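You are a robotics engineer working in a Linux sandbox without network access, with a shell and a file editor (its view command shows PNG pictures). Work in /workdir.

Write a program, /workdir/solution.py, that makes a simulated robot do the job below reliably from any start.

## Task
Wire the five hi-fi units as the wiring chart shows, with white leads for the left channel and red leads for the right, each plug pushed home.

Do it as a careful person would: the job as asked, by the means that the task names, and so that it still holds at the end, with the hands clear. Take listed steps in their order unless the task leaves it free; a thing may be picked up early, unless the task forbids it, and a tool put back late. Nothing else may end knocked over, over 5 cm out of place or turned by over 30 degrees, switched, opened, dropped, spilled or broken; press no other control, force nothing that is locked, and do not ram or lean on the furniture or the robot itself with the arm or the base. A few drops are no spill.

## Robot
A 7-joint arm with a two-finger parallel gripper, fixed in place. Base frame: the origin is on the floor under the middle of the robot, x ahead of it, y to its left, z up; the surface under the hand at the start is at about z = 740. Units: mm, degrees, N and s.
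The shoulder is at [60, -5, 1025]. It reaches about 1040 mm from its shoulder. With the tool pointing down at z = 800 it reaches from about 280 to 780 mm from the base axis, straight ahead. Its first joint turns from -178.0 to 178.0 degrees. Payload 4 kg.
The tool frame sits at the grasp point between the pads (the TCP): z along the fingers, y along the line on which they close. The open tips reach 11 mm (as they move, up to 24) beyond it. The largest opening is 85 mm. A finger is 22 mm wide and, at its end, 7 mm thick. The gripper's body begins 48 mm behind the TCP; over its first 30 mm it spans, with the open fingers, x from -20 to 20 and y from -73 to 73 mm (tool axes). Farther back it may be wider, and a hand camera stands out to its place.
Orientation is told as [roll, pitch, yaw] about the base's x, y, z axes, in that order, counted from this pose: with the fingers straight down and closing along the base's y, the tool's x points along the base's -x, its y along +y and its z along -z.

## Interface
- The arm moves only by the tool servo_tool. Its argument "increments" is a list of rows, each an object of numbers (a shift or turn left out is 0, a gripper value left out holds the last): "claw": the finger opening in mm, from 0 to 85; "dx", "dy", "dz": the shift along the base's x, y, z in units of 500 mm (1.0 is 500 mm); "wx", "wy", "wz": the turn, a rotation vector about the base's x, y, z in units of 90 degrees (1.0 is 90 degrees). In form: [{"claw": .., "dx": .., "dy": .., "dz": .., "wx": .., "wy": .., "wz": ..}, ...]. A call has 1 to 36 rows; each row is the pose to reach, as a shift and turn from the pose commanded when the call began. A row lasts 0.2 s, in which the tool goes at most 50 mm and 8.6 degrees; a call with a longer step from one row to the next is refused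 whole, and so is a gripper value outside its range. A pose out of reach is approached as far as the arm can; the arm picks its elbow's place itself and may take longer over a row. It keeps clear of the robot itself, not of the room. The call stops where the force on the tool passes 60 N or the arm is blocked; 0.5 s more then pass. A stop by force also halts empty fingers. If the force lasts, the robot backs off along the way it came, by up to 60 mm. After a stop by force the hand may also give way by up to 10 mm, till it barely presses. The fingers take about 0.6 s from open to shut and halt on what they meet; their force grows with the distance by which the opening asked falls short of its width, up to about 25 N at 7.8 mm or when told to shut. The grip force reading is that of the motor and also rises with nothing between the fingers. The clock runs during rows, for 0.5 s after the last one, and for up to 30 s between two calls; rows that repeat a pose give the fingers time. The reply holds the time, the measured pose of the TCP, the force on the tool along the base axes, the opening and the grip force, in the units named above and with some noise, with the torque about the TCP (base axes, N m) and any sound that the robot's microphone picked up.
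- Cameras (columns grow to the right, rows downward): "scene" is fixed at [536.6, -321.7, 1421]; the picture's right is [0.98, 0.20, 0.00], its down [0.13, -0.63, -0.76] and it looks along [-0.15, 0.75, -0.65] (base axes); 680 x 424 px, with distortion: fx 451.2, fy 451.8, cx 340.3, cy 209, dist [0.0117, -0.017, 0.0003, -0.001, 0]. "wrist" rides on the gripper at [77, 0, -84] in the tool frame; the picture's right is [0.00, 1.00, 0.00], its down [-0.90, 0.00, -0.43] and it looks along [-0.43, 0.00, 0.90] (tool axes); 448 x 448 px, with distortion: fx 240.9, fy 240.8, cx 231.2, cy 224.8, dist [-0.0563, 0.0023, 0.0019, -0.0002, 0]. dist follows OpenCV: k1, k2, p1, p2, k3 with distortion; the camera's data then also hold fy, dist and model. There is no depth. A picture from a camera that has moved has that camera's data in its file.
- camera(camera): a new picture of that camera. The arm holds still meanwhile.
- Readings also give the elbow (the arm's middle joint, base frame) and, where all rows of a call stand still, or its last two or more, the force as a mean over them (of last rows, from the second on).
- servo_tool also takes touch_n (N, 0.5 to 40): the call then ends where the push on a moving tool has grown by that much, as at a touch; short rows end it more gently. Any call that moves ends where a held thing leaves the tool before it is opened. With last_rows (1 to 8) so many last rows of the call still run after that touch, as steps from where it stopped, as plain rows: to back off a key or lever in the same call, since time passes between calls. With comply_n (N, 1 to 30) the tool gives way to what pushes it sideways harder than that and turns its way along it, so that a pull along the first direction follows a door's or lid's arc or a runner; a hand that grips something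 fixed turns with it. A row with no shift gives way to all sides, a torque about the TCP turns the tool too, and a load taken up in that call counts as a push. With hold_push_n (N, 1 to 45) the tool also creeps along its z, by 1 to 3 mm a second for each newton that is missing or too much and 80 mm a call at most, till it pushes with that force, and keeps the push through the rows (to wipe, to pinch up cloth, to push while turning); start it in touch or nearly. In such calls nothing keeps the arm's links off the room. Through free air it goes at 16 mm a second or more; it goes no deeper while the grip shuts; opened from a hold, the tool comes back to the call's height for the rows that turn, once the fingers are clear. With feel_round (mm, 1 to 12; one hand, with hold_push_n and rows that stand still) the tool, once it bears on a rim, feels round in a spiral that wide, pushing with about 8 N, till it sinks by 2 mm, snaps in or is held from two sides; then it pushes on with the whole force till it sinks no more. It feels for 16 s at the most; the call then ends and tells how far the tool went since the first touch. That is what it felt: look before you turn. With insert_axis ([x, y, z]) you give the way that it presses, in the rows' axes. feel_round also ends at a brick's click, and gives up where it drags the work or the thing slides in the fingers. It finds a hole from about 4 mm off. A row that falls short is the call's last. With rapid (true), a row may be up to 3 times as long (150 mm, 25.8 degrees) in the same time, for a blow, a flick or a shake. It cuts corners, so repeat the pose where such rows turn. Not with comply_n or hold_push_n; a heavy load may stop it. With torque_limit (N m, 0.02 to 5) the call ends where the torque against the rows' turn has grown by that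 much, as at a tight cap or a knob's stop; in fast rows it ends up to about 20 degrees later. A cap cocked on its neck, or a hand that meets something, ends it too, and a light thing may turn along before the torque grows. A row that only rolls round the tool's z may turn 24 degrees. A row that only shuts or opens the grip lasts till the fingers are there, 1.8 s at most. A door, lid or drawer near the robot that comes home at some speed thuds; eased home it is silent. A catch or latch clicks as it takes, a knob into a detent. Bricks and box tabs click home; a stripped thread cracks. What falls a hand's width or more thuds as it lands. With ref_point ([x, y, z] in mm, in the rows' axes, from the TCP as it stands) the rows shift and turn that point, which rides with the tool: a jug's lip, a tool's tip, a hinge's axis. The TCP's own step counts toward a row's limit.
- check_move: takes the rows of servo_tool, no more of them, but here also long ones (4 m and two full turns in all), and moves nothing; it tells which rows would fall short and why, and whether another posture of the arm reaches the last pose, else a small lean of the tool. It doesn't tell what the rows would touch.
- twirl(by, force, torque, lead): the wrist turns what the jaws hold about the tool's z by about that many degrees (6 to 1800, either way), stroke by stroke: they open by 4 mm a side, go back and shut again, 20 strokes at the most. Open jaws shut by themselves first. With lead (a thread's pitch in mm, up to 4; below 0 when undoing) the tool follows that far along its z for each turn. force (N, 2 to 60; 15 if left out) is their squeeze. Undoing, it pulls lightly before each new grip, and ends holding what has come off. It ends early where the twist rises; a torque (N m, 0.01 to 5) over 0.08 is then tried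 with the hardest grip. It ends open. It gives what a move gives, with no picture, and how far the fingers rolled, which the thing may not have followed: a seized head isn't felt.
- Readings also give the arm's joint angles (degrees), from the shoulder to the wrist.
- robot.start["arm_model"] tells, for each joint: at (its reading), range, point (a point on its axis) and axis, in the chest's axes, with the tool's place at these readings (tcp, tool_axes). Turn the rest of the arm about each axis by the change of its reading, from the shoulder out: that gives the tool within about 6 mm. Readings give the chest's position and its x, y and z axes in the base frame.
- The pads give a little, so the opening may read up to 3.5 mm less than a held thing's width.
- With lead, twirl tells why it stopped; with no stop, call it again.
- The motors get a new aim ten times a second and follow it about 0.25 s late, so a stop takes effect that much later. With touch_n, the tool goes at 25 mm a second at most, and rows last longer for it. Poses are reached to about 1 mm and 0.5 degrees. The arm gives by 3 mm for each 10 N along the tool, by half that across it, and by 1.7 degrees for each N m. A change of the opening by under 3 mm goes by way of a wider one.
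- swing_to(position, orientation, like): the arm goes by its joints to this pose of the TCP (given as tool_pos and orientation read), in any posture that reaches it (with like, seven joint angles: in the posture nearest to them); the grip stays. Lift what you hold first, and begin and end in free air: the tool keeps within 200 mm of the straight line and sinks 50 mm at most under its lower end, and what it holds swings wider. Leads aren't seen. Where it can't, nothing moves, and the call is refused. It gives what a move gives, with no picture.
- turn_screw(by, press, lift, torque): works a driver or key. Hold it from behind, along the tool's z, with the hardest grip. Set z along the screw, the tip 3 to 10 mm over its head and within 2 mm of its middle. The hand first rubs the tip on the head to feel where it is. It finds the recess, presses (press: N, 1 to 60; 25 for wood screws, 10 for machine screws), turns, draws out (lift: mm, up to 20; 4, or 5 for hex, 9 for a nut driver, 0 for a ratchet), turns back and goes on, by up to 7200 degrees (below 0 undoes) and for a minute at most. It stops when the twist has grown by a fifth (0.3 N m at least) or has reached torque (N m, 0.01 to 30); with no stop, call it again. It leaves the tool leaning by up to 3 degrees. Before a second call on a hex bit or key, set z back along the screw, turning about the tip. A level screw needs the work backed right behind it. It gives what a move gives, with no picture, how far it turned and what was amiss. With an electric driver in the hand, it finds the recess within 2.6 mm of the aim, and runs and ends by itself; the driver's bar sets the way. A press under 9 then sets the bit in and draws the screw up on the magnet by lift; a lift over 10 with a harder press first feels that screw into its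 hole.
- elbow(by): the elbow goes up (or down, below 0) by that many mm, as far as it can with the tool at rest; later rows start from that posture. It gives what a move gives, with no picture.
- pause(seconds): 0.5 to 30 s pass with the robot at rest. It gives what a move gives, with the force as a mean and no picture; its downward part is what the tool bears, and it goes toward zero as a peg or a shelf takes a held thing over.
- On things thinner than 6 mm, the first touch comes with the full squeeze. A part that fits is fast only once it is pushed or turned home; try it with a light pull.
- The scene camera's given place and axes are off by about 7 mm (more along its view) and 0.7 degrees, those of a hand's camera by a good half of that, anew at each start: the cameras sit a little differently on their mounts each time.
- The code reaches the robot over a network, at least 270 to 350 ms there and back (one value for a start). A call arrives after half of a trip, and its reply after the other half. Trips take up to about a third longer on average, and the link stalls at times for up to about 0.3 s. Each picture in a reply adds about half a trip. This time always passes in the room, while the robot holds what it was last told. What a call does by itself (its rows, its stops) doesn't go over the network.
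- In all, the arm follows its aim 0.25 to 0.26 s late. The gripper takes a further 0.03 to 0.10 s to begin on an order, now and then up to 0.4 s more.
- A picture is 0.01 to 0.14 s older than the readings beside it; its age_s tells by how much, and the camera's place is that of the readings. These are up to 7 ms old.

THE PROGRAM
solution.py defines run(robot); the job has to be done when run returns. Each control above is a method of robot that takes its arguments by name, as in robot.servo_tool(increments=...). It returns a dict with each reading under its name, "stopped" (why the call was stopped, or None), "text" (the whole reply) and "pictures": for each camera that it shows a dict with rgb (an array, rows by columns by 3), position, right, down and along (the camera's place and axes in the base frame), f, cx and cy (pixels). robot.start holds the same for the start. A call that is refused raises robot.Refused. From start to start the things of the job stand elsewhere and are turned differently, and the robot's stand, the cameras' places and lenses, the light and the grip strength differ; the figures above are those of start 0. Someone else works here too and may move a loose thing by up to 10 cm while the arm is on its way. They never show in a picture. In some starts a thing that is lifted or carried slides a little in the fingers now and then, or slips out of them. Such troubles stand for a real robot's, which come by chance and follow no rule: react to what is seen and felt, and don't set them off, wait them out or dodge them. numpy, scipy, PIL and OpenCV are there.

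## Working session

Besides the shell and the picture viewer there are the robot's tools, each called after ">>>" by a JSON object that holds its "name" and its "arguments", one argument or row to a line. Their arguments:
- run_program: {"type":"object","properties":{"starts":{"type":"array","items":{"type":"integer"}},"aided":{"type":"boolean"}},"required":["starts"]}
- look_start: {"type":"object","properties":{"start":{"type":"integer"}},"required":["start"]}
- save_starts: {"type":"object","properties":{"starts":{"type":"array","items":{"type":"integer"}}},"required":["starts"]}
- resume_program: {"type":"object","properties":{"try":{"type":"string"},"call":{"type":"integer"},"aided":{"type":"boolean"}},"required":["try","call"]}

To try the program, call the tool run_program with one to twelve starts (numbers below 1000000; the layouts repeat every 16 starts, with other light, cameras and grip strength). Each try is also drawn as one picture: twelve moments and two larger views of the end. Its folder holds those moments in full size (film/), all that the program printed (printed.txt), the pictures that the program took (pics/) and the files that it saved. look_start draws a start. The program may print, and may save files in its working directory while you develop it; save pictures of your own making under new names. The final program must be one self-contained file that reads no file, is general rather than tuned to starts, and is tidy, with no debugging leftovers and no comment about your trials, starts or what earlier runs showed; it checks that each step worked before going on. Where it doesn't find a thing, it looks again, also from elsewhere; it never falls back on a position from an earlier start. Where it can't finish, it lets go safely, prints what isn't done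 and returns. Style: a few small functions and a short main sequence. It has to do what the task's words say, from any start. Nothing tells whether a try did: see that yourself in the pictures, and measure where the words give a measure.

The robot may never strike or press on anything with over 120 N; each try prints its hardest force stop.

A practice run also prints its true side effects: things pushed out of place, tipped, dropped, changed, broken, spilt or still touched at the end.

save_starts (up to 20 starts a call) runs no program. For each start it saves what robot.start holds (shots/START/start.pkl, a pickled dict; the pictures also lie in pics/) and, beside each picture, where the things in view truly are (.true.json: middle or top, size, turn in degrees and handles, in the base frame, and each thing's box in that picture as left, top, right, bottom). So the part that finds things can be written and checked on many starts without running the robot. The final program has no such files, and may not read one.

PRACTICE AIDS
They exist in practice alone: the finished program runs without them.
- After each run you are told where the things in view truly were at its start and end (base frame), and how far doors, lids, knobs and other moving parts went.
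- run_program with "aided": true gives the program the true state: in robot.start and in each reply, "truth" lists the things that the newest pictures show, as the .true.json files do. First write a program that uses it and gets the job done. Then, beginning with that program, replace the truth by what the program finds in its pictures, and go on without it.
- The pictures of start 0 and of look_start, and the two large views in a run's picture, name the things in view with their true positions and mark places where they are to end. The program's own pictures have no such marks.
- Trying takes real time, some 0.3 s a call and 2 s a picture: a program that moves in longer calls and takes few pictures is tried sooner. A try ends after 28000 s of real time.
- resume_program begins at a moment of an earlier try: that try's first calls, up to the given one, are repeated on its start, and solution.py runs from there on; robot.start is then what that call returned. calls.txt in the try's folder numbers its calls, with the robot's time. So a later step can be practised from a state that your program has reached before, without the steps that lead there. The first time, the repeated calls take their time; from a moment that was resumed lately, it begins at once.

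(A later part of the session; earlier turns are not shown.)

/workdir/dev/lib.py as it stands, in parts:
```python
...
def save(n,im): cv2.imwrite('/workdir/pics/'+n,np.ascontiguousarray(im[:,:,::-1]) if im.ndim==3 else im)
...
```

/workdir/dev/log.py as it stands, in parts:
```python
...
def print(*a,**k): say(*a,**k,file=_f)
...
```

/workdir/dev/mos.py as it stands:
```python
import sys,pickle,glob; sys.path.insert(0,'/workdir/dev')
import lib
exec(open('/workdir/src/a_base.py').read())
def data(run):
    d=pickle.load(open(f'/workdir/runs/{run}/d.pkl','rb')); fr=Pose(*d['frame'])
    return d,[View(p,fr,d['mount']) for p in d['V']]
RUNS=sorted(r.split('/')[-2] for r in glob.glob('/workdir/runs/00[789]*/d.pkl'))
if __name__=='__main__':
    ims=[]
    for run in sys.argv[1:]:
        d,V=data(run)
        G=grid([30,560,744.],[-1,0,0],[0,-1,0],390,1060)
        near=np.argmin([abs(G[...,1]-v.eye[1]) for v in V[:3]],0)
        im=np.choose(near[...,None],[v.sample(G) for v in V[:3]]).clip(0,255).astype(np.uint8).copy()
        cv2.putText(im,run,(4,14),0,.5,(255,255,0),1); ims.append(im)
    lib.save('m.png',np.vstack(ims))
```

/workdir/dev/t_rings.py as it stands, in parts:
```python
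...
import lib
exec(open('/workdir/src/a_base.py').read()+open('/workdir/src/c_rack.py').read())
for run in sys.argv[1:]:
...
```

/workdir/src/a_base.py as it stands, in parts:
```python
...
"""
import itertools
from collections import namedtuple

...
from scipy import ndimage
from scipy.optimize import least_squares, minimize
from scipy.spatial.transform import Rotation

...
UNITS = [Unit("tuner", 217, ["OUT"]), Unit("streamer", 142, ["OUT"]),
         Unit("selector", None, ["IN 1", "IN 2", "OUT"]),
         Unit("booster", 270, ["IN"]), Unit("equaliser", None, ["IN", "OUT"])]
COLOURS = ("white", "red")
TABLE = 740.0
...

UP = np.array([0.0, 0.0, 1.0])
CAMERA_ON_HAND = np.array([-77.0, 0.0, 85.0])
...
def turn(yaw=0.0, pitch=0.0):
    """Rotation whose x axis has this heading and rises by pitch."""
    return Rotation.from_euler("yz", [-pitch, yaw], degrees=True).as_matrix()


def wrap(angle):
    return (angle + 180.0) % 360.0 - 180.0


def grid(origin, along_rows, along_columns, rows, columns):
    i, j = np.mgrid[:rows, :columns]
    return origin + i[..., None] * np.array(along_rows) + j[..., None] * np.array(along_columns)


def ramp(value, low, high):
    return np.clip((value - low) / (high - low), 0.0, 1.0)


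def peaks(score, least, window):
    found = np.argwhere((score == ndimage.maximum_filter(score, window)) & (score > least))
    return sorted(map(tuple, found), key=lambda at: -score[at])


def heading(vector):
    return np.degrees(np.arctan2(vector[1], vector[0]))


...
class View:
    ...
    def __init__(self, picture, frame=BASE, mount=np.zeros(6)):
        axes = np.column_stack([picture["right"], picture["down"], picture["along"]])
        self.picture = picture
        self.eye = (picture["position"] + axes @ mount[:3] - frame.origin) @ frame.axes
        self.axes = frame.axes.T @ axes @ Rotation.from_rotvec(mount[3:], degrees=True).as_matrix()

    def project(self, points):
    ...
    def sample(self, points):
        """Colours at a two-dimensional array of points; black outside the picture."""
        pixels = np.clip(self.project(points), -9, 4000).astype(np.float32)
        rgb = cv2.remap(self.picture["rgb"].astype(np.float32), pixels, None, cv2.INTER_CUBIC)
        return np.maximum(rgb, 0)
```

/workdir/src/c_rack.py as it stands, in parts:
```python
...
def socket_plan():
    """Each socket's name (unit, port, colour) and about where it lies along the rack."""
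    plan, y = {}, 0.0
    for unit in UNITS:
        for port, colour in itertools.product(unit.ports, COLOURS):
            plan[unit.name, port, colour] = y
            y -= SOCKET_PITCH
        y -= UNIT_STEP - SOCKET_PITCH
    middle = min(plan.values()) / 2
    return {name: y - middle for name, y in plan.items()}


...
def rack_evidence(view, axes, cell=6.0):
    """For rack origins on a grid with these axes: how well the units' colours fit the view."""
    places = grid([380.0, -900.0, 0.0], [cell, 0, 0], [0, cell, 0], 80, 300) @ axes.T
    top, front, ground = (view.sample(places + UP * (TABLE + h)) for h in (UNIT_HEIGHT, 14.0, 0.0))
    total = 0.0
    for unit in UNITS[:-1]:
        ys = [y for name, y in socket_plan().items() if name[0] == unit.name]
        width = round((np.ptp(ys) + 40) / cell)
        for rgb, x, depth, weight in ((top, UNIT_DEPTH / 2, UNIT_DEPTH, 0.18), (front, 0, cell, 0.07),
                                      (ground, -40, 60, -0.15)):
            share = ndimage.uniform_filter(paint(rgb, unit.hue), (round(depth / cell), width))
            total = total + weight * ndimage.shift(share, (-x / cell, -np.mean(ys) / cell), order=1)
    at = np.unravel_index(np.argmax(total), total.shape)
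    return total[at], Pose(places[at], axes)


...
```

View /workdir/pics/m.png

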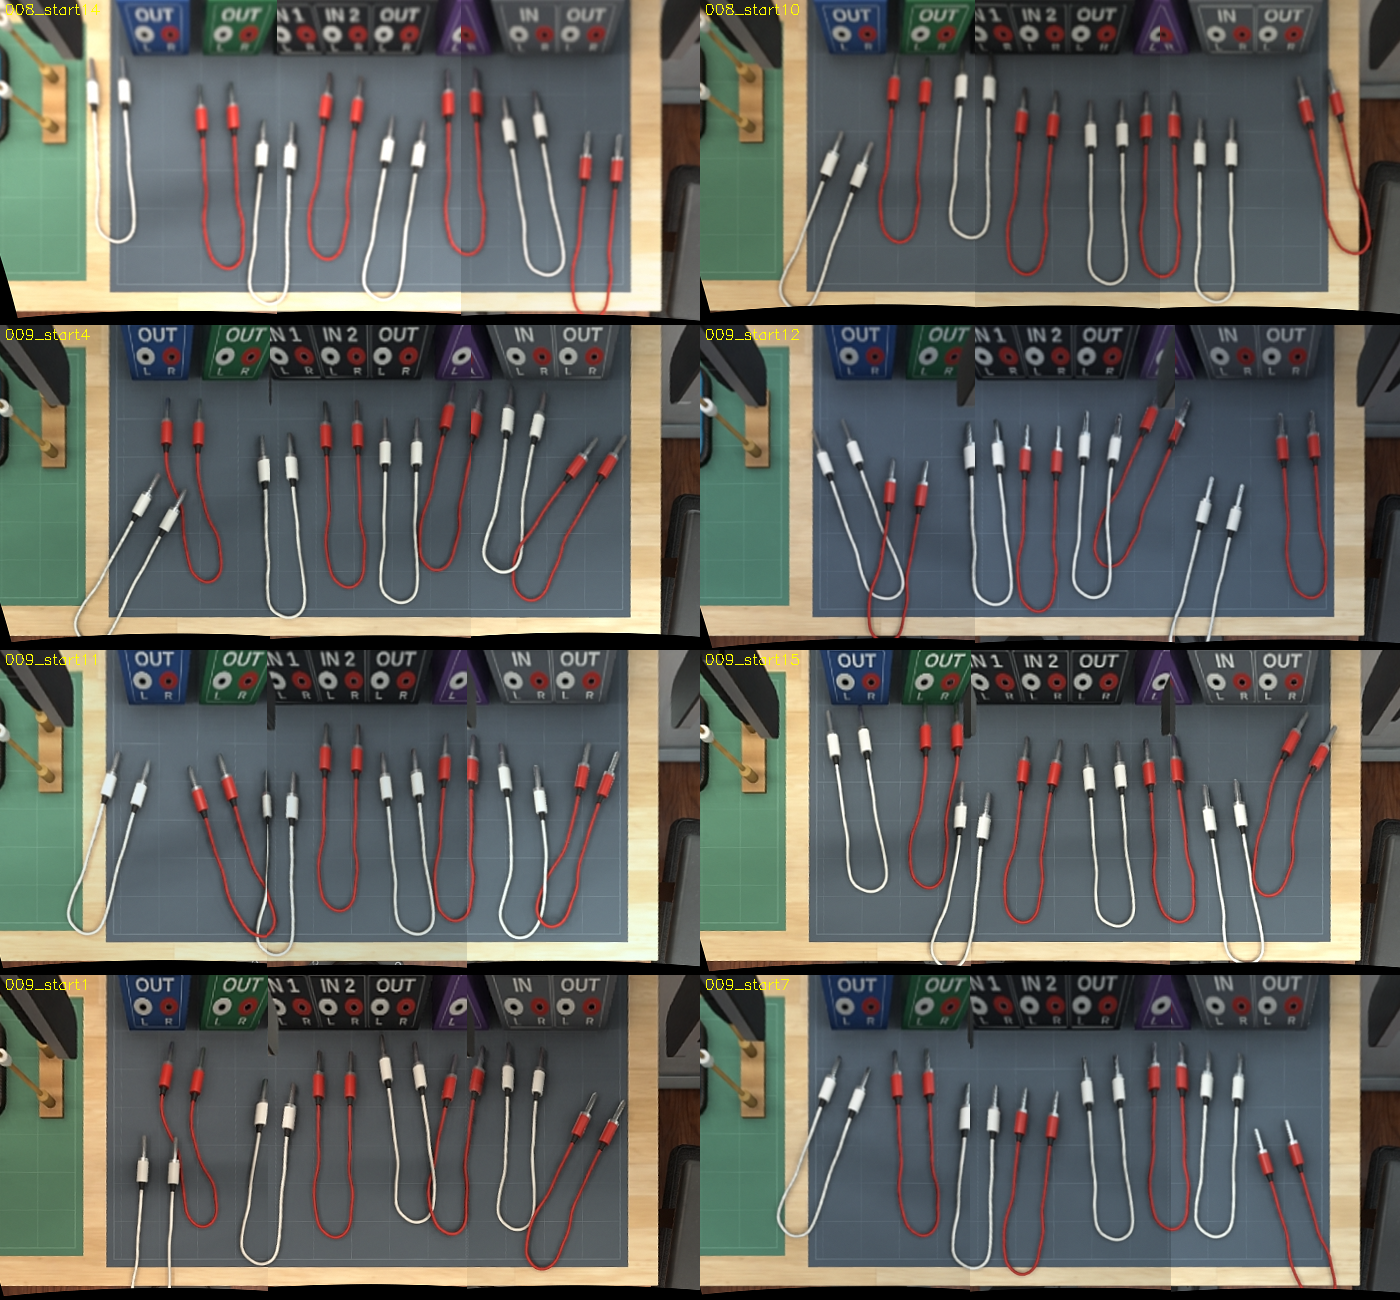

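```bash
cd /workdir && python3 - <<'E'
s=open('src/a_base.py').read()
s=s.replace('''        self.picture = picture
''','''        self.picture, self.layers = picture, picture["rgb"].astype(np.float32)
''')
s=s.replace('''        """Colours at a two-dimensional array of points; black outside the picture."""
        pixels = np.clip(self.project(points), -9, 4000).astype(np.float32)
        rgb = cv2.remap(self.picture["rgb"].astype(np.float32), pixels, None, cv2.INTER_CUBIC)
        return np.maximum(rgb, 0)
''','''        """The picture's layers at an array of points; zero outside the picture."""
        pixels = np.clip(self.project(points), -9, 4000).astype(np.float32)
        values = cv2.remap(self.layers, pixels.reshape(-1, *pixels.shape[-2:]), None, cv2.INTER_CUBIC)
        return np.maximum(values, 0).reshape(*pixels.shape[:-1], -1)
''')
s=s.replace('''UP = np.array''','''BARREL_RADIUS, TO_TIP, TO_CABLE, CABLE_LENGTH = 7.0, 47.0, 23.0, 330.0
MAT_COLOUR = np.array([0.36, 0.39, 0.44])

UP = np.array''')
s=s.replace('''def heading(vector):''','''def unit(vector):
    return vector / np.linalg.norm(vector, axis=-1, keepdims=True)


def heading(vector):''')
s=s.replace("import itertools\n","import copy\nimport itertools\n")
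s=s.replace("least_squares, minimize","least_squares, linear_sum_assignment, minimize")
open('src/a_base.py','w').write(s)
s=open('src/c_rack.py').read()
s=s.replace("for unit in UNITS","for box in UNITS").replace("unit.ports","box.ports").replace("unit.name","box.name").replace("unit.hue","box.hue")
open('src/c_rack.py','w').write(s)
E
cat > src/d_see.py <<'E'
# ---------------------------------------------------------------- seeing plugs and cables

Plug = namedtuple("Plug", "colour centre axis score", defaults=[0.0])
BLACK = 2


def marked(view):
    """The view with three layers: how much each pixel looks like a white lead, a red lead and black rubber."""
    mat = view.sample(grid([-280.0, -330.0, TABLE], [5, 0, 0], [0, 5, 0], 52, 132)).reshape(-1, 3)
    mat = mat[(mat[:, 2] > 55) & (mat[:, 2] > 0.9 * mat[:, 0])]
    white = np.minimum(np.median(mat, axis=0) / MAT_COLOUR, 255) if len(mat) > 20 else 230.0
    r, g, b = np.moveaxis(view.layers / white, -1, 0)
    marks = copy.copy(view)
    marks.layers = np.dstack([ramp(np.minimum(r, b), 0.44, 0.76) * ramp(b / (r + 0.01), 0.78, 0.9),
                              ramp((r - np.maximum(g, b)) / (r + 0.1), 0.1, 0.5) * ramp(r, 0.25, 0.4),
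                              ramp(np.maximum(r, b), 0.38, 0.2)]).astype(np.float32)
    return marks


def plug_model():
    """Spots on and round a plug: (along, aside, toward the eye), whether black is meant, and their weights."""
    parts = [(np.linspace(-11, 11, 8), (-5.5, -3, 0, 3, 5.5), 7.0, False, 1.0),
             (np.linspace(-11, 11, 8), (-9.5, -8.3, 8.3, 9.5), 0.0, False, -0.7),
             ((-20.5, -18.5, -16.5, -14.5), (-1.5, 0, 1.5), 3.8, True, 0.5),
             ((-21, -19, -17, -15), (-1.5, 0, 1.5), 3.8, False, -0.4),
             ((-12, -10), (-2, 0, 2), 7.0, True, -0.2),
             ((20, 24), (-6, 6), 0.0, False, -0.1),
             ((-26, -29), (-1, 0, 1), 2.2, False, 0.2)]
    spots = [(u, v, np.sqrt(max(radius ** 2 - v * v, 0)), black, weight / len(us) / len(vs))
             for us, vs, radius, black, weight in parts for u in us for v in vs]
    table = np.array(spots)
    return table[:, :3], table[:, 3] > 0, table[:, 4] / table[:, 4].clip(0).sum()


SPOTS, SPOT_IS_BLACK, SPOT_WEIGHTS = plug_model()


def likeness(marks, colour, centres, axes):
    """How well plugs with these barrel centres and axes fit the view, up to 1."""
    aside = unit(np.cross(marks.eye - centres, axes))
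    frames = np.stack(np.broadcast_arrays(axes, aside, np.cross(axes, aside)), -2)
    values = marks.sample(centres[..., None, :] + SPOTS @ frames)
    return np.where(SPOT_IS_BLACK, values[..., BLACK], values[..., COLOURS.index(colour)]) @ SPOT_WEIGHTS


def fit_plug(marks, colour, centre):
    """The lying plug near this place that fits the view best."""
    yaws, best = np.arange(0, 360, 12.0), None
    for reach, swing in ((6.0, 6.0), (2.0, 4.0), (0.8, 2.0)):
        shifts = reach * grid([-1, -1, 0], [1 / 3, 0, 0], [0, 1 / 3, 0], 7, 7).reshape(-1, 1, 3)
        axes = np.array([turn(yaw)[:, 0] for yaw in yaws])
        scores = likeness(marks, colour, centre + shifts, axes)
        i, j = np.unravel_index(np.argmax(scores), scores.shape)
        centre, best = centre + shifts[i, 0], Plug(colour, centre + shifts[i, 0], axes[j], scores[i, j])
        yaws = yaws[j] + swing * np.linspace(-1.5, 1.5, 7)
    return best


def find_plugs(marks, taken=()):
    """The plugs that lie loose in the view, but for those that sit in the sockets taken."""
    places = grid([-330.0, -420.0, TABLE + BARREL_RADIUS], [1, 0, 0], [0, 1, 0], 430, 850)
    open_table = (places[..., 0] < -5) | (abs(places[..., 1]) > 315)
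    near = np.linalg.norm(places - marks.eye, axis=-1) < 1.6 * (marks.eye[2] - TABLE)
    layers, plugs = marks.sample(places), []
    for k, colour in enumerate(COLOURS):
        thick = cv2.GaussianBlur(layers[..., k], (0, 0), 4.5) * open_table * near
        for at in peaks(thick, 0.5, 9):
            plug = fit_plug(marks, colour, places[at])
            sight = unit(plug.centre - marks.eye)
            if plug.score > 0.45 and all(np.linalg.norm(np.cross(home - marks.eye, sight)) > 12 for home in taken):
                plugs.append(plug)
    return distinct(plugs)


def distinct(plugs):
    kept = []
    for plug in sorted(plugs, key=lambda p: -p.score):
        if all(np.linalg.norm(plug.centre - other.centre) > 11 for other in kept):
            kept.append(plug)
    return kept


E
cat > dev/t_plug.py <<'E'
import sys,time; sys.path.insert(0,'/workdir/dev')
from mos import *
exec(open('/workdir/src/d_see.py').read())
for run in sys.argv[1:] or RUNS:
    d,V=data(run); t=time.time()
    P=[find_plugs(marked(v)) for v in V]
    A=distinct(sum(P[:3],[])); B=distinct(sum(P,[]))
    err=[]
    for p in sum(P[:3],[]):
        q=min(sum(P[3:],[]),key=lambda q:np.linalg.norm(q.centre-p.centre))
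        if np.linalg.norm(q.centre-p.centre)<8: err.append([(p.centre-q.centre)@q.axis,np.cross(q.axis,p.centre-q.centre)[2],wrap(heading(p.axis)-heading(q.axis))])
    print(run,len(A),len(B),'%.1fs'%((time.time()-t)/len(V)),np.round(sorted(p.score for p in B)[:3],2),'err',np.mean(err,0).round(1),np.std(err,0).round(1),np.abs(err).max(0).round(1),[(p.colour[0],*p.centre[:2].astype(int).tolist(),round(float(p.score),2)) for p in B if p.score<0.65])
E
python3 dev/t_plug.py
```

```text
007_start0 16 16 0.5s [0.93 0.94 0.96] err [ 0.3 -0.  -1. ] [0.6 1.1 7.5] [ 3.2  2.3 39. ] []
008_start10 23 24 0.6s [0.46 0.48 0.51] err [0.2 0.1 1.5] [ 1.1  1.  34.4] [  4.8   2.5 165. ] [('r', -85, 236, 0.57), ('r', -92, 190, 0.57), ('r', -102, -352, 0.56), ('r', -134, 20, 0.55), ('r', -230, -386, 0.54), ('r', -246, -381, 0.51), ('r', -167, -377, 0.48), ('r', -201, -380, 0.46)]
008_start14 24 25 0.7s [0.46 0.5  0.51] err [-0.5 -0.   1. ] [0.6 0.9 3.6] [ 1.7  2.  17. ] [('r', -114, 23, 0.58), ('r', -109, 64, 0.57), ('r', -122, 173, 0.57), ('r', -125, 213, 0.56), ('r', -104, -138, 0.55), ('w', -325, -363, 0.53), ('w', -315, -290, 0.51), ('w', -180, -370, 0.5), ('w', -329, -54, 0.46)]
009_start1 16 16 0.4s [0.97 0.98 0.98] err [-0.5 -0.   0.7] [1.2 0.9 5.8] [ 4.2  2.1 32. ] []
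009_start11 19 20 0.5s [0.46 0.47 0.51] err [-0.2  0.2  1.1] [0.9 1.3 3.2] [ 2.1  2.6 17. ] [('w', -324, -359, 0.62), ('w', -181, -359, 0.51), ('w', -307, -359, 0.47), ('w', -290, -358, 0.46)]
009_start12 17 17 0.6s [0.58 0.96 0.98] err [-0.4 -0.2 -0.4] [0.6 1.  3.1] [ 1.7  2.2 13. ] [('r', -186, 235, 0.58)]
009_start13 18 18 0.5s [0.58 0.6  0.95] err [ 0.3 -0.1 -0.7] [1.1 1.  9.9] [ 5.5  2.  42. ] [('r', -161, 242, 0.6), ('r', -178, 206, 0.58)]
009_start15 17 17 0.5s [0.46 0.97 0.97] err [-0.3 -0.1 -4.7] [ 1.1  1.  26.5] [  4.5   1.8 159. ] [('w', -327, -354, 0.46)]
009_start2 16 16 0.6s [0.93 0.94 0.96] err [-0.2 -0.  -0.4] [0.7 1.5 1.5] [1.3 5.  4. ] []
009_start3 19 19 0.5s [0.47 0.52 0.55] err [-0.5 -0.   0.8] [1.3 1.6 4.6] [ 4.6  4.2 23. ] [('r', -205, 162, 0.55), ('w', -169, -249, 0.52), ('r', -226, 155, 0.47)]
009_start4 17 17 0.4s [0.53 0.95 0.97] err [-0.5 -0.1  0.3] [0.7 1.3 1.8] [2.  3.4 8. ] [('r', -112, 260, 0.53)]
009_start6 16 16 0.4s [0.96 0.96 0.96] err [ 0.2  0.  -4.7] [ 1.5  0.9 26.2] [  7.5   1.4 152. ] []
009_start7 16 16 0.4s [0.97 0.97 0.97] err [-0.6 -0.1  0.1] [0.6 1.1 1.2] [1.9 2.3 3. ] []
009_start9 23 23 0.6s [0.51 0.52 0.55] err [-0.9  0.1  0.1] [0.6 1.  1.6] [1.9 1.9 3. ] [('r', -86, 216, 0.58), ('r', -69, 253, 0.57), ('w', -308, -367, 0.57), ('r', -92, 58, 0.55), ('w', -274, -367, 0.52), ('w', -290, -366, 0.51)]
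```

```bash
cd /workdir && cat > dev/t_plug.py <<'E'
import sys,time; sys.path.insert(0,'/workdir/dev')
from mos import *
exec(open('/workdir/src/d_see.py').read())
for run in sys.argv[1:] or RUNS:
    d,V=data(run); t=time.time()
    P=[find_plugs(marked(v)) for v in V]
    B=[b for b in distinct(sum(P,[])) if b.score>.8]
    err=[];odd=[]
    for k,pl in enumerate(P):
      for p in pl:
        q=min(B,key=lambda q:np.linalg.norm(q.centre-p.centre))
        if np.linalg.norm(q.centre-p.centre)<11 and p is not q:
            e=[(p.centre-q.centre)@q.axis,np.cross(q.axis,p.centre-q.centre)[2],wrap(heading(p.axis)-heading(q.axis))]
            if p.score>.85: err.append(e)
            else: odd.append((k,p.colour[0],*(p.centre-V[k].eye)[:2].astype(int).tolist(),round(float(p.score),2),int(e[2])))
    print(run,len(B),'err',np.mean(err,0).round(1),np.std(err,0).round(1),np.abs(err).max(0).round(1),odd)
E
python3 dev/t_plug.py
```

```text
007_start0 16 err [-0.   0.5  0.8] [0.4 2.  2.1] [1.  3.8 6. ] [(1, 'r', 93, -313, 0.55, -18), (2, 'r', 162, -340, 0.61, -39), (4, 'r', 77, -214, 0.82, -11)]
008_start10 16 err [-0.3  0.4  0.8] [0.4 1.9 2.2] [1.3 4.8 5. ] [(0, 'r', 153, -108, 0.81, -1), (0, 'r', 133, 298, 0.55, 165), (1, 'w', 68, 267, 0.56, 42), (2, 'w', 111, -312, 0.79, -12), (4, 'w', -11, 157, 0.58, 160), (5, 'r', 60, -201, 0.84, -7), (5, 'w', 95, 211, 0.48, 162), (6, 'r', 41, 187, 0.57, 167)]
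008_start14 16 err [-0.2  0.6  0.3] [0.4 1.9 2.8] [1.3 4.  8. ] [(0, 'w', 101, 220, 0.84, 4), (0, 'w', 95, 180, 0.83, 2), (1, 'w', 91, 100, 0.84, 1), (1, 'w', 92, -64, 0.83, 0), (1, 'r', 138, 216, 0.83, 4), (1, 'r', 140, 176, 0.82, 7), (1, 'r', 158, -103, 0.81, -2), (1, 'r', 159, -143, 0.81, -1), (1, 'r', 76, -284, 0.79, -6), (1, 'r', 149, 14, 0.78, 3), (1, 'r', 154, 54, 0.78, 4), (2, 'w', 92, -302, 0.85, -3), (2, 'r', 154, -181, 0.81, -1), (2, 'w', 173, 79, 0.8, 0), (2, 'r', 156, -338, 0.8, -11), (2, 'r', 140, -59, 0.76, 0), (2, 'r', 138, -19, 0.75, 1), (2, 'w', 172, 120, 0.71, 3), (3, 'w', 9, -190, 0.76, -17), (4, 'w', 89, 203, 0.75, 13)]
009_start1 16 err [-0.5  0.6  0. ] [1.  1.6 1.4] [2.9 3.6 3. ] [(1, 'w', 52, 253, 0.6, 33), (6, 'r', 105, 187, 0.78, 16)]
009_start11 16 err [-0.2  0.   0.3] [0.8 2.2 1.4] [2.1 4.2 3. ] [(1, 'r', 129, -307, 0.72, 6), (4, 'w', 69, -178, 0.75, -17)]
009_start12 16 err [-0.1  0.2  0.5] [0.7 1.8 2. ] [1.6 3.4 9. ] [(1, 'r', 145, -311, 0.79, -13), (2, 'w', 143, -309, 0.68, -3), (3, 'w', 82, -192, 0.58, -50), (4, 'w', 79, 178, 0.84, 4), (5, 'r', 71, 172, 0.64, 18), (5, 'r', 94, -197, 0.58, -49), (6, 'r', 112, 195, 0.53, 73)]
009_start13 16 err [0.  1.1 0.6] [0.7 2.1 1.7] [1.5 4.5 4. ] [(2, 'w', 152, -322, 0.51, -42), (3, 'w', 82, -192, 0.64, -33), (6, 'w', 37, 151, 0.7, 20)]
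009_start15 16 err [-0.2  0.5  0.1] [1.  1.8 1.3] [2.4 3.6 3. ] [(1, 'w', 177, 306, 0.75, 3), (2, 'w', 146, -322, 0.51, -161), (5, 'r', 104, -210, 0.84, 1), (6, 'r', 92, 183, 0.61, 33)]
009_start2 16 err [-0.   0.2 -0.2] [0.7 2.  1.8] [1.3 3.1 4. ] [(1, 'r', 88, -281, 0.54, -3), (4, 'w', 67, -169, 0.81, -3)]
009_start3 16 err [0.2 0.1 0.6] [0.8 2.2 1.6] [2.3 4.3 3. ] [(2, 'w', 144, -311, 0.76, -11), (3, 'w', 62, -183, 0.57, -141), (4, 'w', 90, 189, 0.83, 2), (6, 'r', -20, 45, 0.7, -2)]
009_start4 16 err [-0.3  0.5 -0.3] [1.  1.9 1.4] [2.1 3.7 3. ] [(1, 'r', 119, -300, 0.66, 9), (6, 'r', 117, 191, 0.58, 51)]
009_start6 16 err [-0.3  0.4  0.1] [0.7 1.4 1.6] [1.5 2.9 5. ] [(0, 'r', 136, 280, 0.81, 11), (1, 'w', 83, 260, 0.77, -6), (2, 'w', 106, -286, 0.61, -153), (3, 'w', 96, -192, 0.58, -39), (5, 'r', 80, 173, 0.81, 10)]
009_start7 16 err [ 0.1 -0.1 -0.1] [0.9 2.  1.8] [1.9 4.  5. ] [(1, 'w', 140, 283, 0.68, 19), (4, 'w', 85, 166, 0.72, 18), (5, 'r', 5, -144, 0.65, -162)]
009_start9 16 err [-0.3 -0.2 -0.2] [1.1 1.7 2.4] [2.2 3.1 6. ] [(1, 'r', 184, 54, 0.84, 0), (1, 'r', 179, 14, 0.8, 0), (2, 'w', 270, 121, 0.85, 1), (2, 'r', 189, -55, 0.84, 0), (2, 'r', 206, -18, 0.84, 1), (2, 'w', 149, -291, 0.82, -3), (2, 'w', 259, 82, 0.8, 0), (3, 'w', 82, -189, 0.78, -6), (4, 'w', 93, -178, 0.82, -2), (4, 'w', 93, -137, 0.81, -1), (4, 'r', 93, -207, 0.45, -52), (5, 'r', 69, -188, 0.76, -20), (6, 'r', 89, 187, 0.48, 46)]
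```

```bash
cd /workdir && python3 - <<'E'
s=open('src/d_see.py').read()
s=s.replace('''    white = np.minimum(np.median(mat, axis=0) / MAT_COLOUR, 255) if len(mat) > 20 else 230.0
    r, g, b = np.moveaxis(view.layers / white, -1, 0)
''','''    mat = np.median(mat, axis=0) if len(mat) > 20 else 230 * MAT_COLOUR
    r, g, b = np.moveaxis(view.layers / np.minimum(mat / MAT_COLOUR, 255), -1, 0)
''')
s=s.replace("ramp(np.maximum(r, b), 0.38, 0.2)","ramp((view.layers / mat).max(-1), 0.95, 0.55)")
s=s.replace("< 1.6 * (marks","< 1.5 * (marks").replace("plug.score > 0.45","plug.score > 0.5")
open('src/d_see.py','w').write(s)
E
python3 dev/t_plug.py 008_start14 009_start9 009_start3 008_start10 | cut -c1-400
cat > dev/t_marks.py <<'E'
import sys,time; sys.path.insert(0,'/workdir/dev')
from mos import *
exec(open('/workdir/src/d_see.py').read())
ims=[]
for run,k in (('008_start14',2),('009_start9',2),('009_start3',4)):
    d,V=data(run); m=marked(V[k]); L=m.layers
    ims.append(np.vstack([V[k].picture['rgb'],(np.dstack([np.maximum(L[...,0],L[...,1]),L[...,0],np.maximum(L[...,0],L[...,2]*.7)])*255).astype(np.uint8)]))
lib.save('m.png',np.hstack(ims))
E
python3 dev/t_marks.py
```

```text
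008_start14 16 err [-0.4  0.7  0.9] [0.4 1.8 2.4] [1.3 4.4 6. ] [(0, 'r', 75, -79, 0.84, -1), (0, 'w', 101, 220, 0.83, 4), (0, 'w', 95, 180, 0.81, 2), (1, 'r', 149, 14, 0.84, 3), (1, 'r', 76, -283, 0.84, -1), (1, 'r', 154, 54, 0.84, 2), (2, 'r', 141, -59, 0.81, 0), (2, 'r', 139, -19, 0.8, 2), (2, 'w', 172, 120, 0.75, 3), (3, 'w', 9, -190, 0.76, -17), (4, 'w', 89, 203, 0.75, 11)]
009_start9 16 err [-0.1 -0.2 -0.2] [1.  1.7 2.2] [2. 3. 5.] [(0, 'w', 145, 237, 0.85, 2), (1, 'r', 179, 14, 0.84, 2), (2, 'w', 260, 82, 0.85, 0), (3, 'w', 82, -189, 0.77, -6), (4, 'w', 93, -178, 0.83, -2), (4, 'w', 93, -137, 0.83, 0), (5, 'r', 69, -188, 0.77, -20)]
009_start3 16 err [0.2 0.1 0.5] [0.8 2.2 1.6] [2.3 4.3 3. ] [(3, 'w', 61, -183, 0.58, -143), (4, 'w', 90, 187, 0.82, 0), (6, 'r', -20, 45, 0.69, -2)]
008_start10 16 err [-0.2  0.6  0.6] [0.5 2.  2.2] [1.3 4.5 5. ] [(0, 'r', 153, -109, 0.79, 0), (0, 'r', 132, 295, 0.57, 39), (1, 'w', 68, 267, 0.58, 43), (2, 'w', 111, -312, 0.8, -12), (4, 'w', -11, 156, 0.62, 160), (5, 'r', 60, -201, 0.84, -7), (6, 'r', 41, 187, 0.58, 167)]
```

View /workdir/pics/m.png

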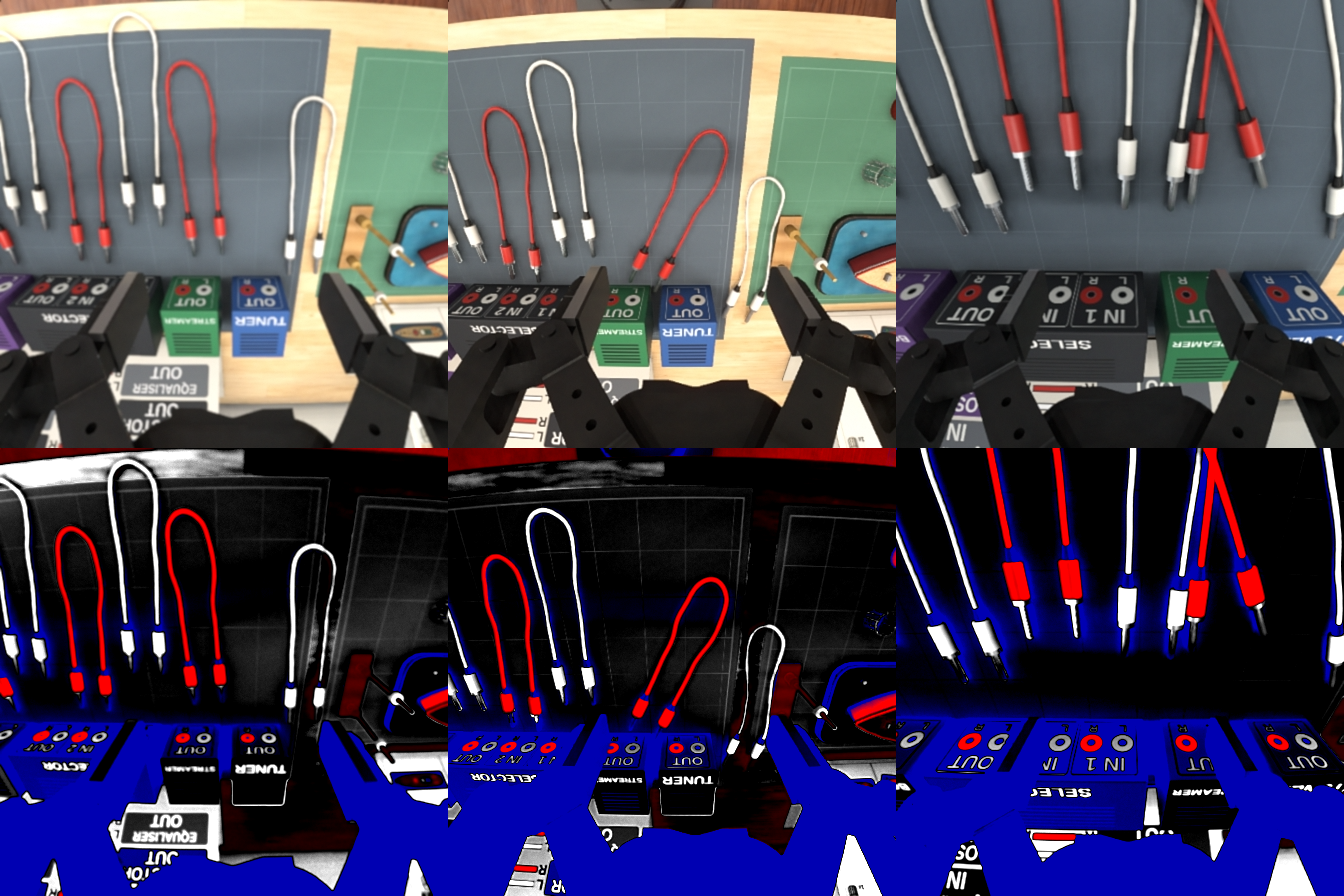

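```bash
cd /workdir && python3 - <<'E'
s=open('src/d_see.py').read()
s=s.replace('''    marks.layers = np.dstack([ramp(np.minimum(r, b), 0.44, 0.76) * ramp(b / (r + 0.01), 0.78, 0.9),''','''    marks.layers = np.dstack([ramp(level.min(-1), 1.15, 1.7) * ramp(b / (r + 0.01), 0.78, 0.9),''')
s=s.replace("ramp((view.layers / mat).max(-1), 0.95, 0.55)","ramp(level.max(-1), 0.85, 0.5)")
s=s.replace("    marks = copy.copy(view)\n","    marks, level = copy.copy(view), view.layers / mat\n")
s+='''def cable_marks(views, colour, points):
    """How much the table looks like such a cable at these points, each in the nearest view."""
    nearest = np.argmin([np.linalg.norm(points - marks.eye, axis=-1) for marks in views], axis=0)
    return np.choose(nearest, [marks.sample(points)[..., COLOURS.index(colour)] for marks in views])


def trace_cable(views, plug, step=5.0):
    """Points along the plug's cable: the smooth line from its boot that keeps best to the cable's colour."""
    bends = np.radians(np.arange(-20, 21, 4))
    paths = np.array([[[*(plug.centre - TO_CABLE * plug.axis)[:2], TABLE + 3]]])
    yaws, scores = np.radians([heading(-plug.axis)]), np.zeros(1)
    for _ in range(int(CABLE_LENGTH / step)):
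        yaws = yaws[:, None] + bends
        ends = paths[:, -1:] + step * np.stack([np.cos(yaws), np.sin(yaws), 0 * yaws], -1)
        scores = (scores[:, None] + cable_marks(views, plug.colour, ends) - 2.5 * bends ** 2).ravel()
        yaws, ends, order = yaws.ravel(), ends.reshape(-1, 3), np.argsort(-scores)
        cells = np.round(np.column_stack([ends / 1.5, yaws / 0.1])[order])
        keep = order[np.sort(np.unique(cells, axis=0, return_index=True)[1])[:150]]
        paths = np.concatenate([paths[keep // len(bends)], ends[keep, None]], axis=1)
        yaws, scores = yaws[keep], scores[keep]
    return paths[0]


def pair_plugs(views, plugs):
    """Sorts plugs of one colour into the pairs that share a cable; where it is out of sight, neighbours pair up."""
    centres = np.array([plug.centre for plug in plugs])
    boots = centres - TO_CABLE * np.array([plug.axis for plug in plugs])
    miss = np.array([cdist(trace_cable(views, plug)[-12:], boots).min(0) for plug in plugs])
    cost = 3 * np.minimum(np.minimum(miss, miss.T), 25) + 0.3 * cdist(centres, centres)
    pairs = []
    for pair in sorted(itertools.combinations(range(len(plugs)), 2), key=lambda pair: cost[pair]):
        if not set(pair) & set(sum(pairs, ())):
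            pairs.append(pair)
    return [[plugs[i] for i in pair] for pair in pairs]


'''
open('src/d_see.py','w').write(s)
s=open('src/a_base.py').read()
s=s.replace("from scipy.spatial.transform","from scipy.spatial.distance import cdist\nfrom scipy.spatial.transform")
open('src/a_base.py','w').write(s)
E
cat > dev/t_trace.py <<'E'
import sys,time; sys.path.insert(0,'/workdir/dev')
from mos import *
exec(open('/workdir/src/d_see.py').read())
ims=[]
for run in RUNS:
    d,V=data(run); M=[marked(v) for v in V[:3]]; t=time.time()
    P=distinct(sum([find_plugs(m) for m in M],[])); out=[]
    for c in COLOURS:
        pl=[p for p in P if p.colour==c][:8]
        for a,b in pair_plugs(M,pl):
            T=trace_cable(M,a); dd=np.linalg.norm((T-(b.centre-23*b.axis))[:,:2],axis=1)
            out.append('%d/%d@%d'%(np.linalg.norm(a.centre-b.centre),dd[-14:].min(),5*(len(T)-14+dd[-14:].argmin())))
    print(run,len(P),round(P[15].score,2),round(P[16].score,2) if len(P)>16 else '-',*out,'%.1fs'%(time.time()-t))
E
python3 dev/t_trace.py
```

```text
007_start0 16 0.81 - 34/257@265 39/30@330 40/259@265 40/28@330 37/29@330 40/31@330 40/32@330 40/32@330 8.0s
008_start10 20 0.73 0.57 38/32@330 40/29@330 40/32@330 40/265@265 38/33@330 40/32@330 40/33@330 40/28@330 7.5s
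008_start14 21 0.74 0.59 40/31@330 40/29@330 40/33@330 40/30@330 39/25@330 40/27@330 40/30@330 42/29@330 14.7s
009_start1 16 0.87 - 40/271@265 40/30@330 40/32@330 44/31@330 35/33@330 37/35@330 38/33@330 40/32@330 14.5s
009_start11 17 0.87 0.55 35/31@330 40/33@330 40/30@330 53/34@330 29/32@330 40/34@330 40/33@330 42/34@330 8.0s
009_start12 17 0.89 0.59 38/33@330 40/32@330 40/269@265 40/29@330 40/29@330 40/29@330 40/31@330 40/33@330 7.4s
009_start13 18 0.83 0.57 40/35@330 40/30@330 40/32@330 42/36@330 38/29@330 39/29@330 40/28@330 42/33@330 7.7s
009_start15 16 0.88 - 36/216@265 37/30@330 40/34@330 40/34@330 39/35@330 39/31@330 41/31@330 42/34@330 10.0s
009_start2 16 0.85 - 40/35@330 40/33@330 40/30@330 40/28@330 39/31@330 40/30@330 42/31@330 42/31@330 11.5s
009_start3 18 0.87 0.53 39/32@330 40/33@330 40/30@330 42/32@330 38/257@265 40/35@330 40/30@330 40/35@330 9.2s
009_start4 17 0.89 0.55 37/31@330 38/31@330 40/269@265 40/33@330 38/32@330 40/34@330 40/28@330 40/32@330 7.6s
009_start6 16 0.9 - 40/265@265 40/28@330 40/29@330 45/29@330 40/30@330 40/30@330 40/30@330 42/29@330 9.4s
009_start7 16 0.89 - 40/30@330 40/28@330 40/33@330 40/33@330 38/4@330 40/33@330 42/33@330 42/33@330 9.5s
009_start9 23 0.79 0.68 35/34@330 40/32@330 40/30@330 40/29@330 38/30@330 40/32@330 40/29@330 41/31@330 10.1s
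```

```bash
cd /workdir && sed -i 's/7.0, 47.0, 23.0, 330.0/7.0, 47.0, 23.0, 360.0/' src/a_base.py && cat > dev/t_fp.py <<'E'
import sys,time; sys.path.insert(0,'/workdir/dev')
from mos import *
exec(open('/workdir/src/d_see.py').read())
def parts(marks,p):
    aside = unit(np.cross(marks.eye - p.centre, p.axis)); F=np.stack([p.axis,aside,np.cross(p.axis,aside)])
    v=marks.sample(p.centre+SPOTS@F); v=np.where(SPOT_IS_BLACK,v[...,2],v[...,COLOURS.index(p.colour)])
    return [round(float(x.mean()),2) for x in np.split(v,[40,72,84,96,102,106])]
for run in ['009_start9','008_start14','008_start10','009_start11']:
    d,V=data(run); M=[marked(v) for v in V[:3]]
    A=[(p,m) for m in M for p in find_plugs(m)]; P=distinct([p for p,m in A])
    for p in P[13:21]:
        m=[m for q,m in A if q is p][0]
        print(run,p.colour,p.centre[:2].astype(int),int(heading(p.axis)),round(p.score,2),parts(m,p))
E
python3 dev/t_fp.py
```

```text
009_start9 red [-122 -338] -12 0.86 [1.0, 0.13, 0.73, 0.01, 0.0, 0.05, 0.99]
009_start9 white [ 29 380] -14 0.85 [0.87, 0.0, 0.75, 0.0, 0.0, 0.0, 1.01]
009_start9 white [ 19 341] -15 0.79 [0.85, 0.0, 0.73, 0.0, 0.0, 0.0, 0.6]
009_start9 white [-325 -367] 92 0.68 [0.88, 0.18, 0.88, 0.0, 0.02, 0.4, 0.0]
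009_start9 red [-88 214] 156 0.59 [0.37, 0.0, 0.96, 0.0, 0.21, 0.07, 1.01]
009_start9 red [-69 253] 153 0.58 [0.34, 0.0, 0.98, 0.0, 0.27, 0.0, 1.02]
009_start9 red [-92  58] 174 0.56 [0.37, 0.0, 0.9, 0.01, 0.36, 0.0, 1.0]
009_start9 white [-308 -367] 85 0.55 [0.74, 0.3, 0.94, 0.0, 0.02, 0.58, 0.0]
008_start14 red [-150 -280] -6 0.81 [0.99, 0.09, 0.52, 0.02, 0.0, 0.0, 0.93]
008_start14 red [-154 -319] -6 0.78 [0.98, 0.07, 0.46, 0.02, 0.0, 0.0, 0.88]
008_start14 white [-55 358] 4 0.74 [0.97, 0.01, 0.28, 0.0, 0.0, 0.0, 0.72]
008_start14 red [-114   23] 174 0.59 [0.39, 0.0, 0.91, 0.01, 0.24, 0.0, 1.01]
008_start14 red [-109   64] 172 0.58 [0.41, 0.0, 0.88, 0.02, 0.27, 0.0, 1.01]
008_start14 red [-125  213] -177 0.58 [0.37, 0.0, 0.93, 0.01, 0.27, 0.0, 1.0]
008_start14 red [-122  173] -177 0.58 [0.4, 0.0, 0.89, 0.01, 0.31, 0.0, 1.01]
008_start14 red [-104 -139] -178 0.57 [0.41, 0.0, 0.8, 0.03, 0.16, 0.0, 1.0]
008_start10 red [-54 190] -3 0.88 [1.01, 0.07, 0.66, 0.01, 0.0, 0.0, 1.02]
008_start10 red [-97 -97] -1 0.86 [1.01, 0.1, 0.66, 0.01, 0.0, 0.0, 1.0]
008_start10 red [ -68 -346] 13 0.73 [1.0, 0.26, 0.5, 0.02, 0.0, 0.04, 0.93]
008_start10 red [-92 190] 171 0.57 [0.37, 0.0, 0.94, 0.0, 0.33, 0.0, 1.04]
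008_start10 red [-88 230] 171 0.56 [0.35, 0.0, 0.96, 0.0, 0.43, 0.0, 1.04]
008_start10 red [-133   21] 173 0.56 [0.34, 0.0, 0.92, 0.0, 0.29, 0.0, 1.01]
008_start10 red [-231 -386] -23 0.54 [0.43, 0.05, 0.99, 0.0, 0.76, 0.04, 0.9]
009_start11 white [-120  300] -18 0.91 [1.02, 0.0, 0.63, 0.0, 0.0, 0.0, 1.03]
009_start11 red [-110 -305] -21 0.89 [0.99, 0.03, 0.68, 0.01, 0.0, 0.0, 1.0]
009_start11 white [-109  339] -15 0.87 [1.01, 0.0, 0.56, 0.0, 0.0, 0.0, 0.92]
009_start11 white [-324 -359] 94 0.55 [1.0, 0.4, 0.52, 0.0, 0.01, 0.52, 0.0]
```

```bash
cd /workdir && python3 - <<'E'
s=open('src/d_see.py').read()
a=s.index("def plug_model"); b=s.index("def fit_plug")
s=s[:a]+'''def spots(alongs, asides, radius=0.0):
    """Points on a plug's surface: along its axis from the barrel's middle, aside, and toward the eye."""
    return np.array([(u, v, np.sqrt(max(radius ** 2 - v * v, 0))) for u in alongs for v in asides])


PLUG_PARTS = [spots(np.arange(-11.5, 12, 3), (-5.5, -3, 0, 3, 5.5), BARREL_RADIUS),
              spots(np.arange(-11.5, 12, 3), (-9.5, -8.3, 8.3, 9.5)),
              spots((-20.5, -18.5, -16.5, -14.5), (-1.5, 0, 1.5), 4.0),
              spots((-26, -29), (-1, 0, 1), 2.2)]


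def likeness(marks, colour, centres, axes):
    """How well plugs with these barrel centres and axes fit the view, up to 1."""
    aside = unit(np.cross(marks.eye - centres, axes))
    frames = np.stack(np.broadcast_arrays(axes, aside, np.cross(axes, aside)), -2)
    barrel, flanks, boot, cable = (marks.sample(centres[..., None, :] + part @ frames).mean(-2) for part in PLUG_PARTS)
    k = COLOURS.index(colour)
    return ((barrel[..., k] - 0.6 * flanks[..., k]) * (0.6 + 0.4 * boot[..., BLACK] - 0.4 * boot[..., k])
            * (0.5 + 0.5 * ramp(cable[..., k], 0, 0.7)))


'''+s[b:]
s=s.replace('''            if plug.score > 0.5 and all(np.linalg.norm(np.cross(home - marks.eye, sight)) > 12 for home in taken):
                plugs.append(plug)''','''            if plug.score > 0.4 and all(np.linalg.norm(np.cross(home - marks.eye, sight)) > 12 for home in taken):
                plugs.append(plug._replace(score=plug.score * np.sqrt(-sight[2])))''')
open('src/d_see.py','w').write(s)
E
sed -i 's/330/360/;s/^    print(run/    print(run/' dev/t_trace.py; python3 dev/t_trace.py | cut -c1-130
```

```text
007_start0 16 0.71 - 40/2@360 40/3@360 34/284@295 40/288@295 40/1@360 40/1@360 40/1@360 40/2@360 7.7s
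008_start10 17 0.61 0.38 37/2@360 40/3@360 38/2@360 41/288@295 40/1@360 40/2@360 40/2@355 40/4@360 7.9s
008_start14 17 0.62 0.39 40/1@360 40/1@360 40/3@360 40/3@360 40/1@360 40/2@360 40/2@360 40/2@355 11.7s
009_start1 16 0.73 - 40/1@360 44/1@360 39/2@360 40/302@295 36/4@360 39/0@360 40/1@360 39/5@360 10.4s
009_start11 16 0.78 - 31/2@360 40/1@360 39/3@360 54/5@360 40/3@360 40/3@360 40/3@360 31/6@360 8.9s
009_start12 16 0.76 - 37/1@360 40/1@360 38/4@360 40/298@295 39/1@360 40/2@360 40/2@360 40/2@355 7.7s
009_start13 16 0.72 - 40/0@360 42/1@360 40/4@360 40/4@360 38/0@360 39/2@360 41/1@360 40/2@360 8.0s
009_start15 16 0.77 - 40/1@360 34/247@295 40/0@360 40/5@360 39/1@360 40/3@360 40/3@360 40/3@360 7.7s
009_start2 16 0.72 - 40/3@360 40/1@360 37/4@360 40/2@360 41/3@360 40/1@360 40/2@360 40/3@360 7.4s
009_start3 17 0.75 0.42 40/1@360 40/4@360 40/2@360 42/4@360 40/0@360 40/2@360 40/2@360 40/271@295 7.5s
009_start4 16 0.77 - 37/0@360 40/4@360 38/2@360 40/291@295 39/1@360 40/1@360 38/2@360 40/4@360 7.3s
009_start6 16 0.71 - 40/1@360 45/1@360 40/2@360 40/296@295 40/3@360 40/1@360 39/2@360 40/2@360 7.3s
009_start7 16 0.78 - 37/2@360 40/2@360 40/0@360 40/3@360 40/3@360 40/3@360 39/3@360 40/265@295 7.3s
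009_start9 16 0.61 - 35/0@360 38/3@360 40/2@360 41/3@360 39/3@360 38/1@360 40/1@360 40/2@360 7.9s
```

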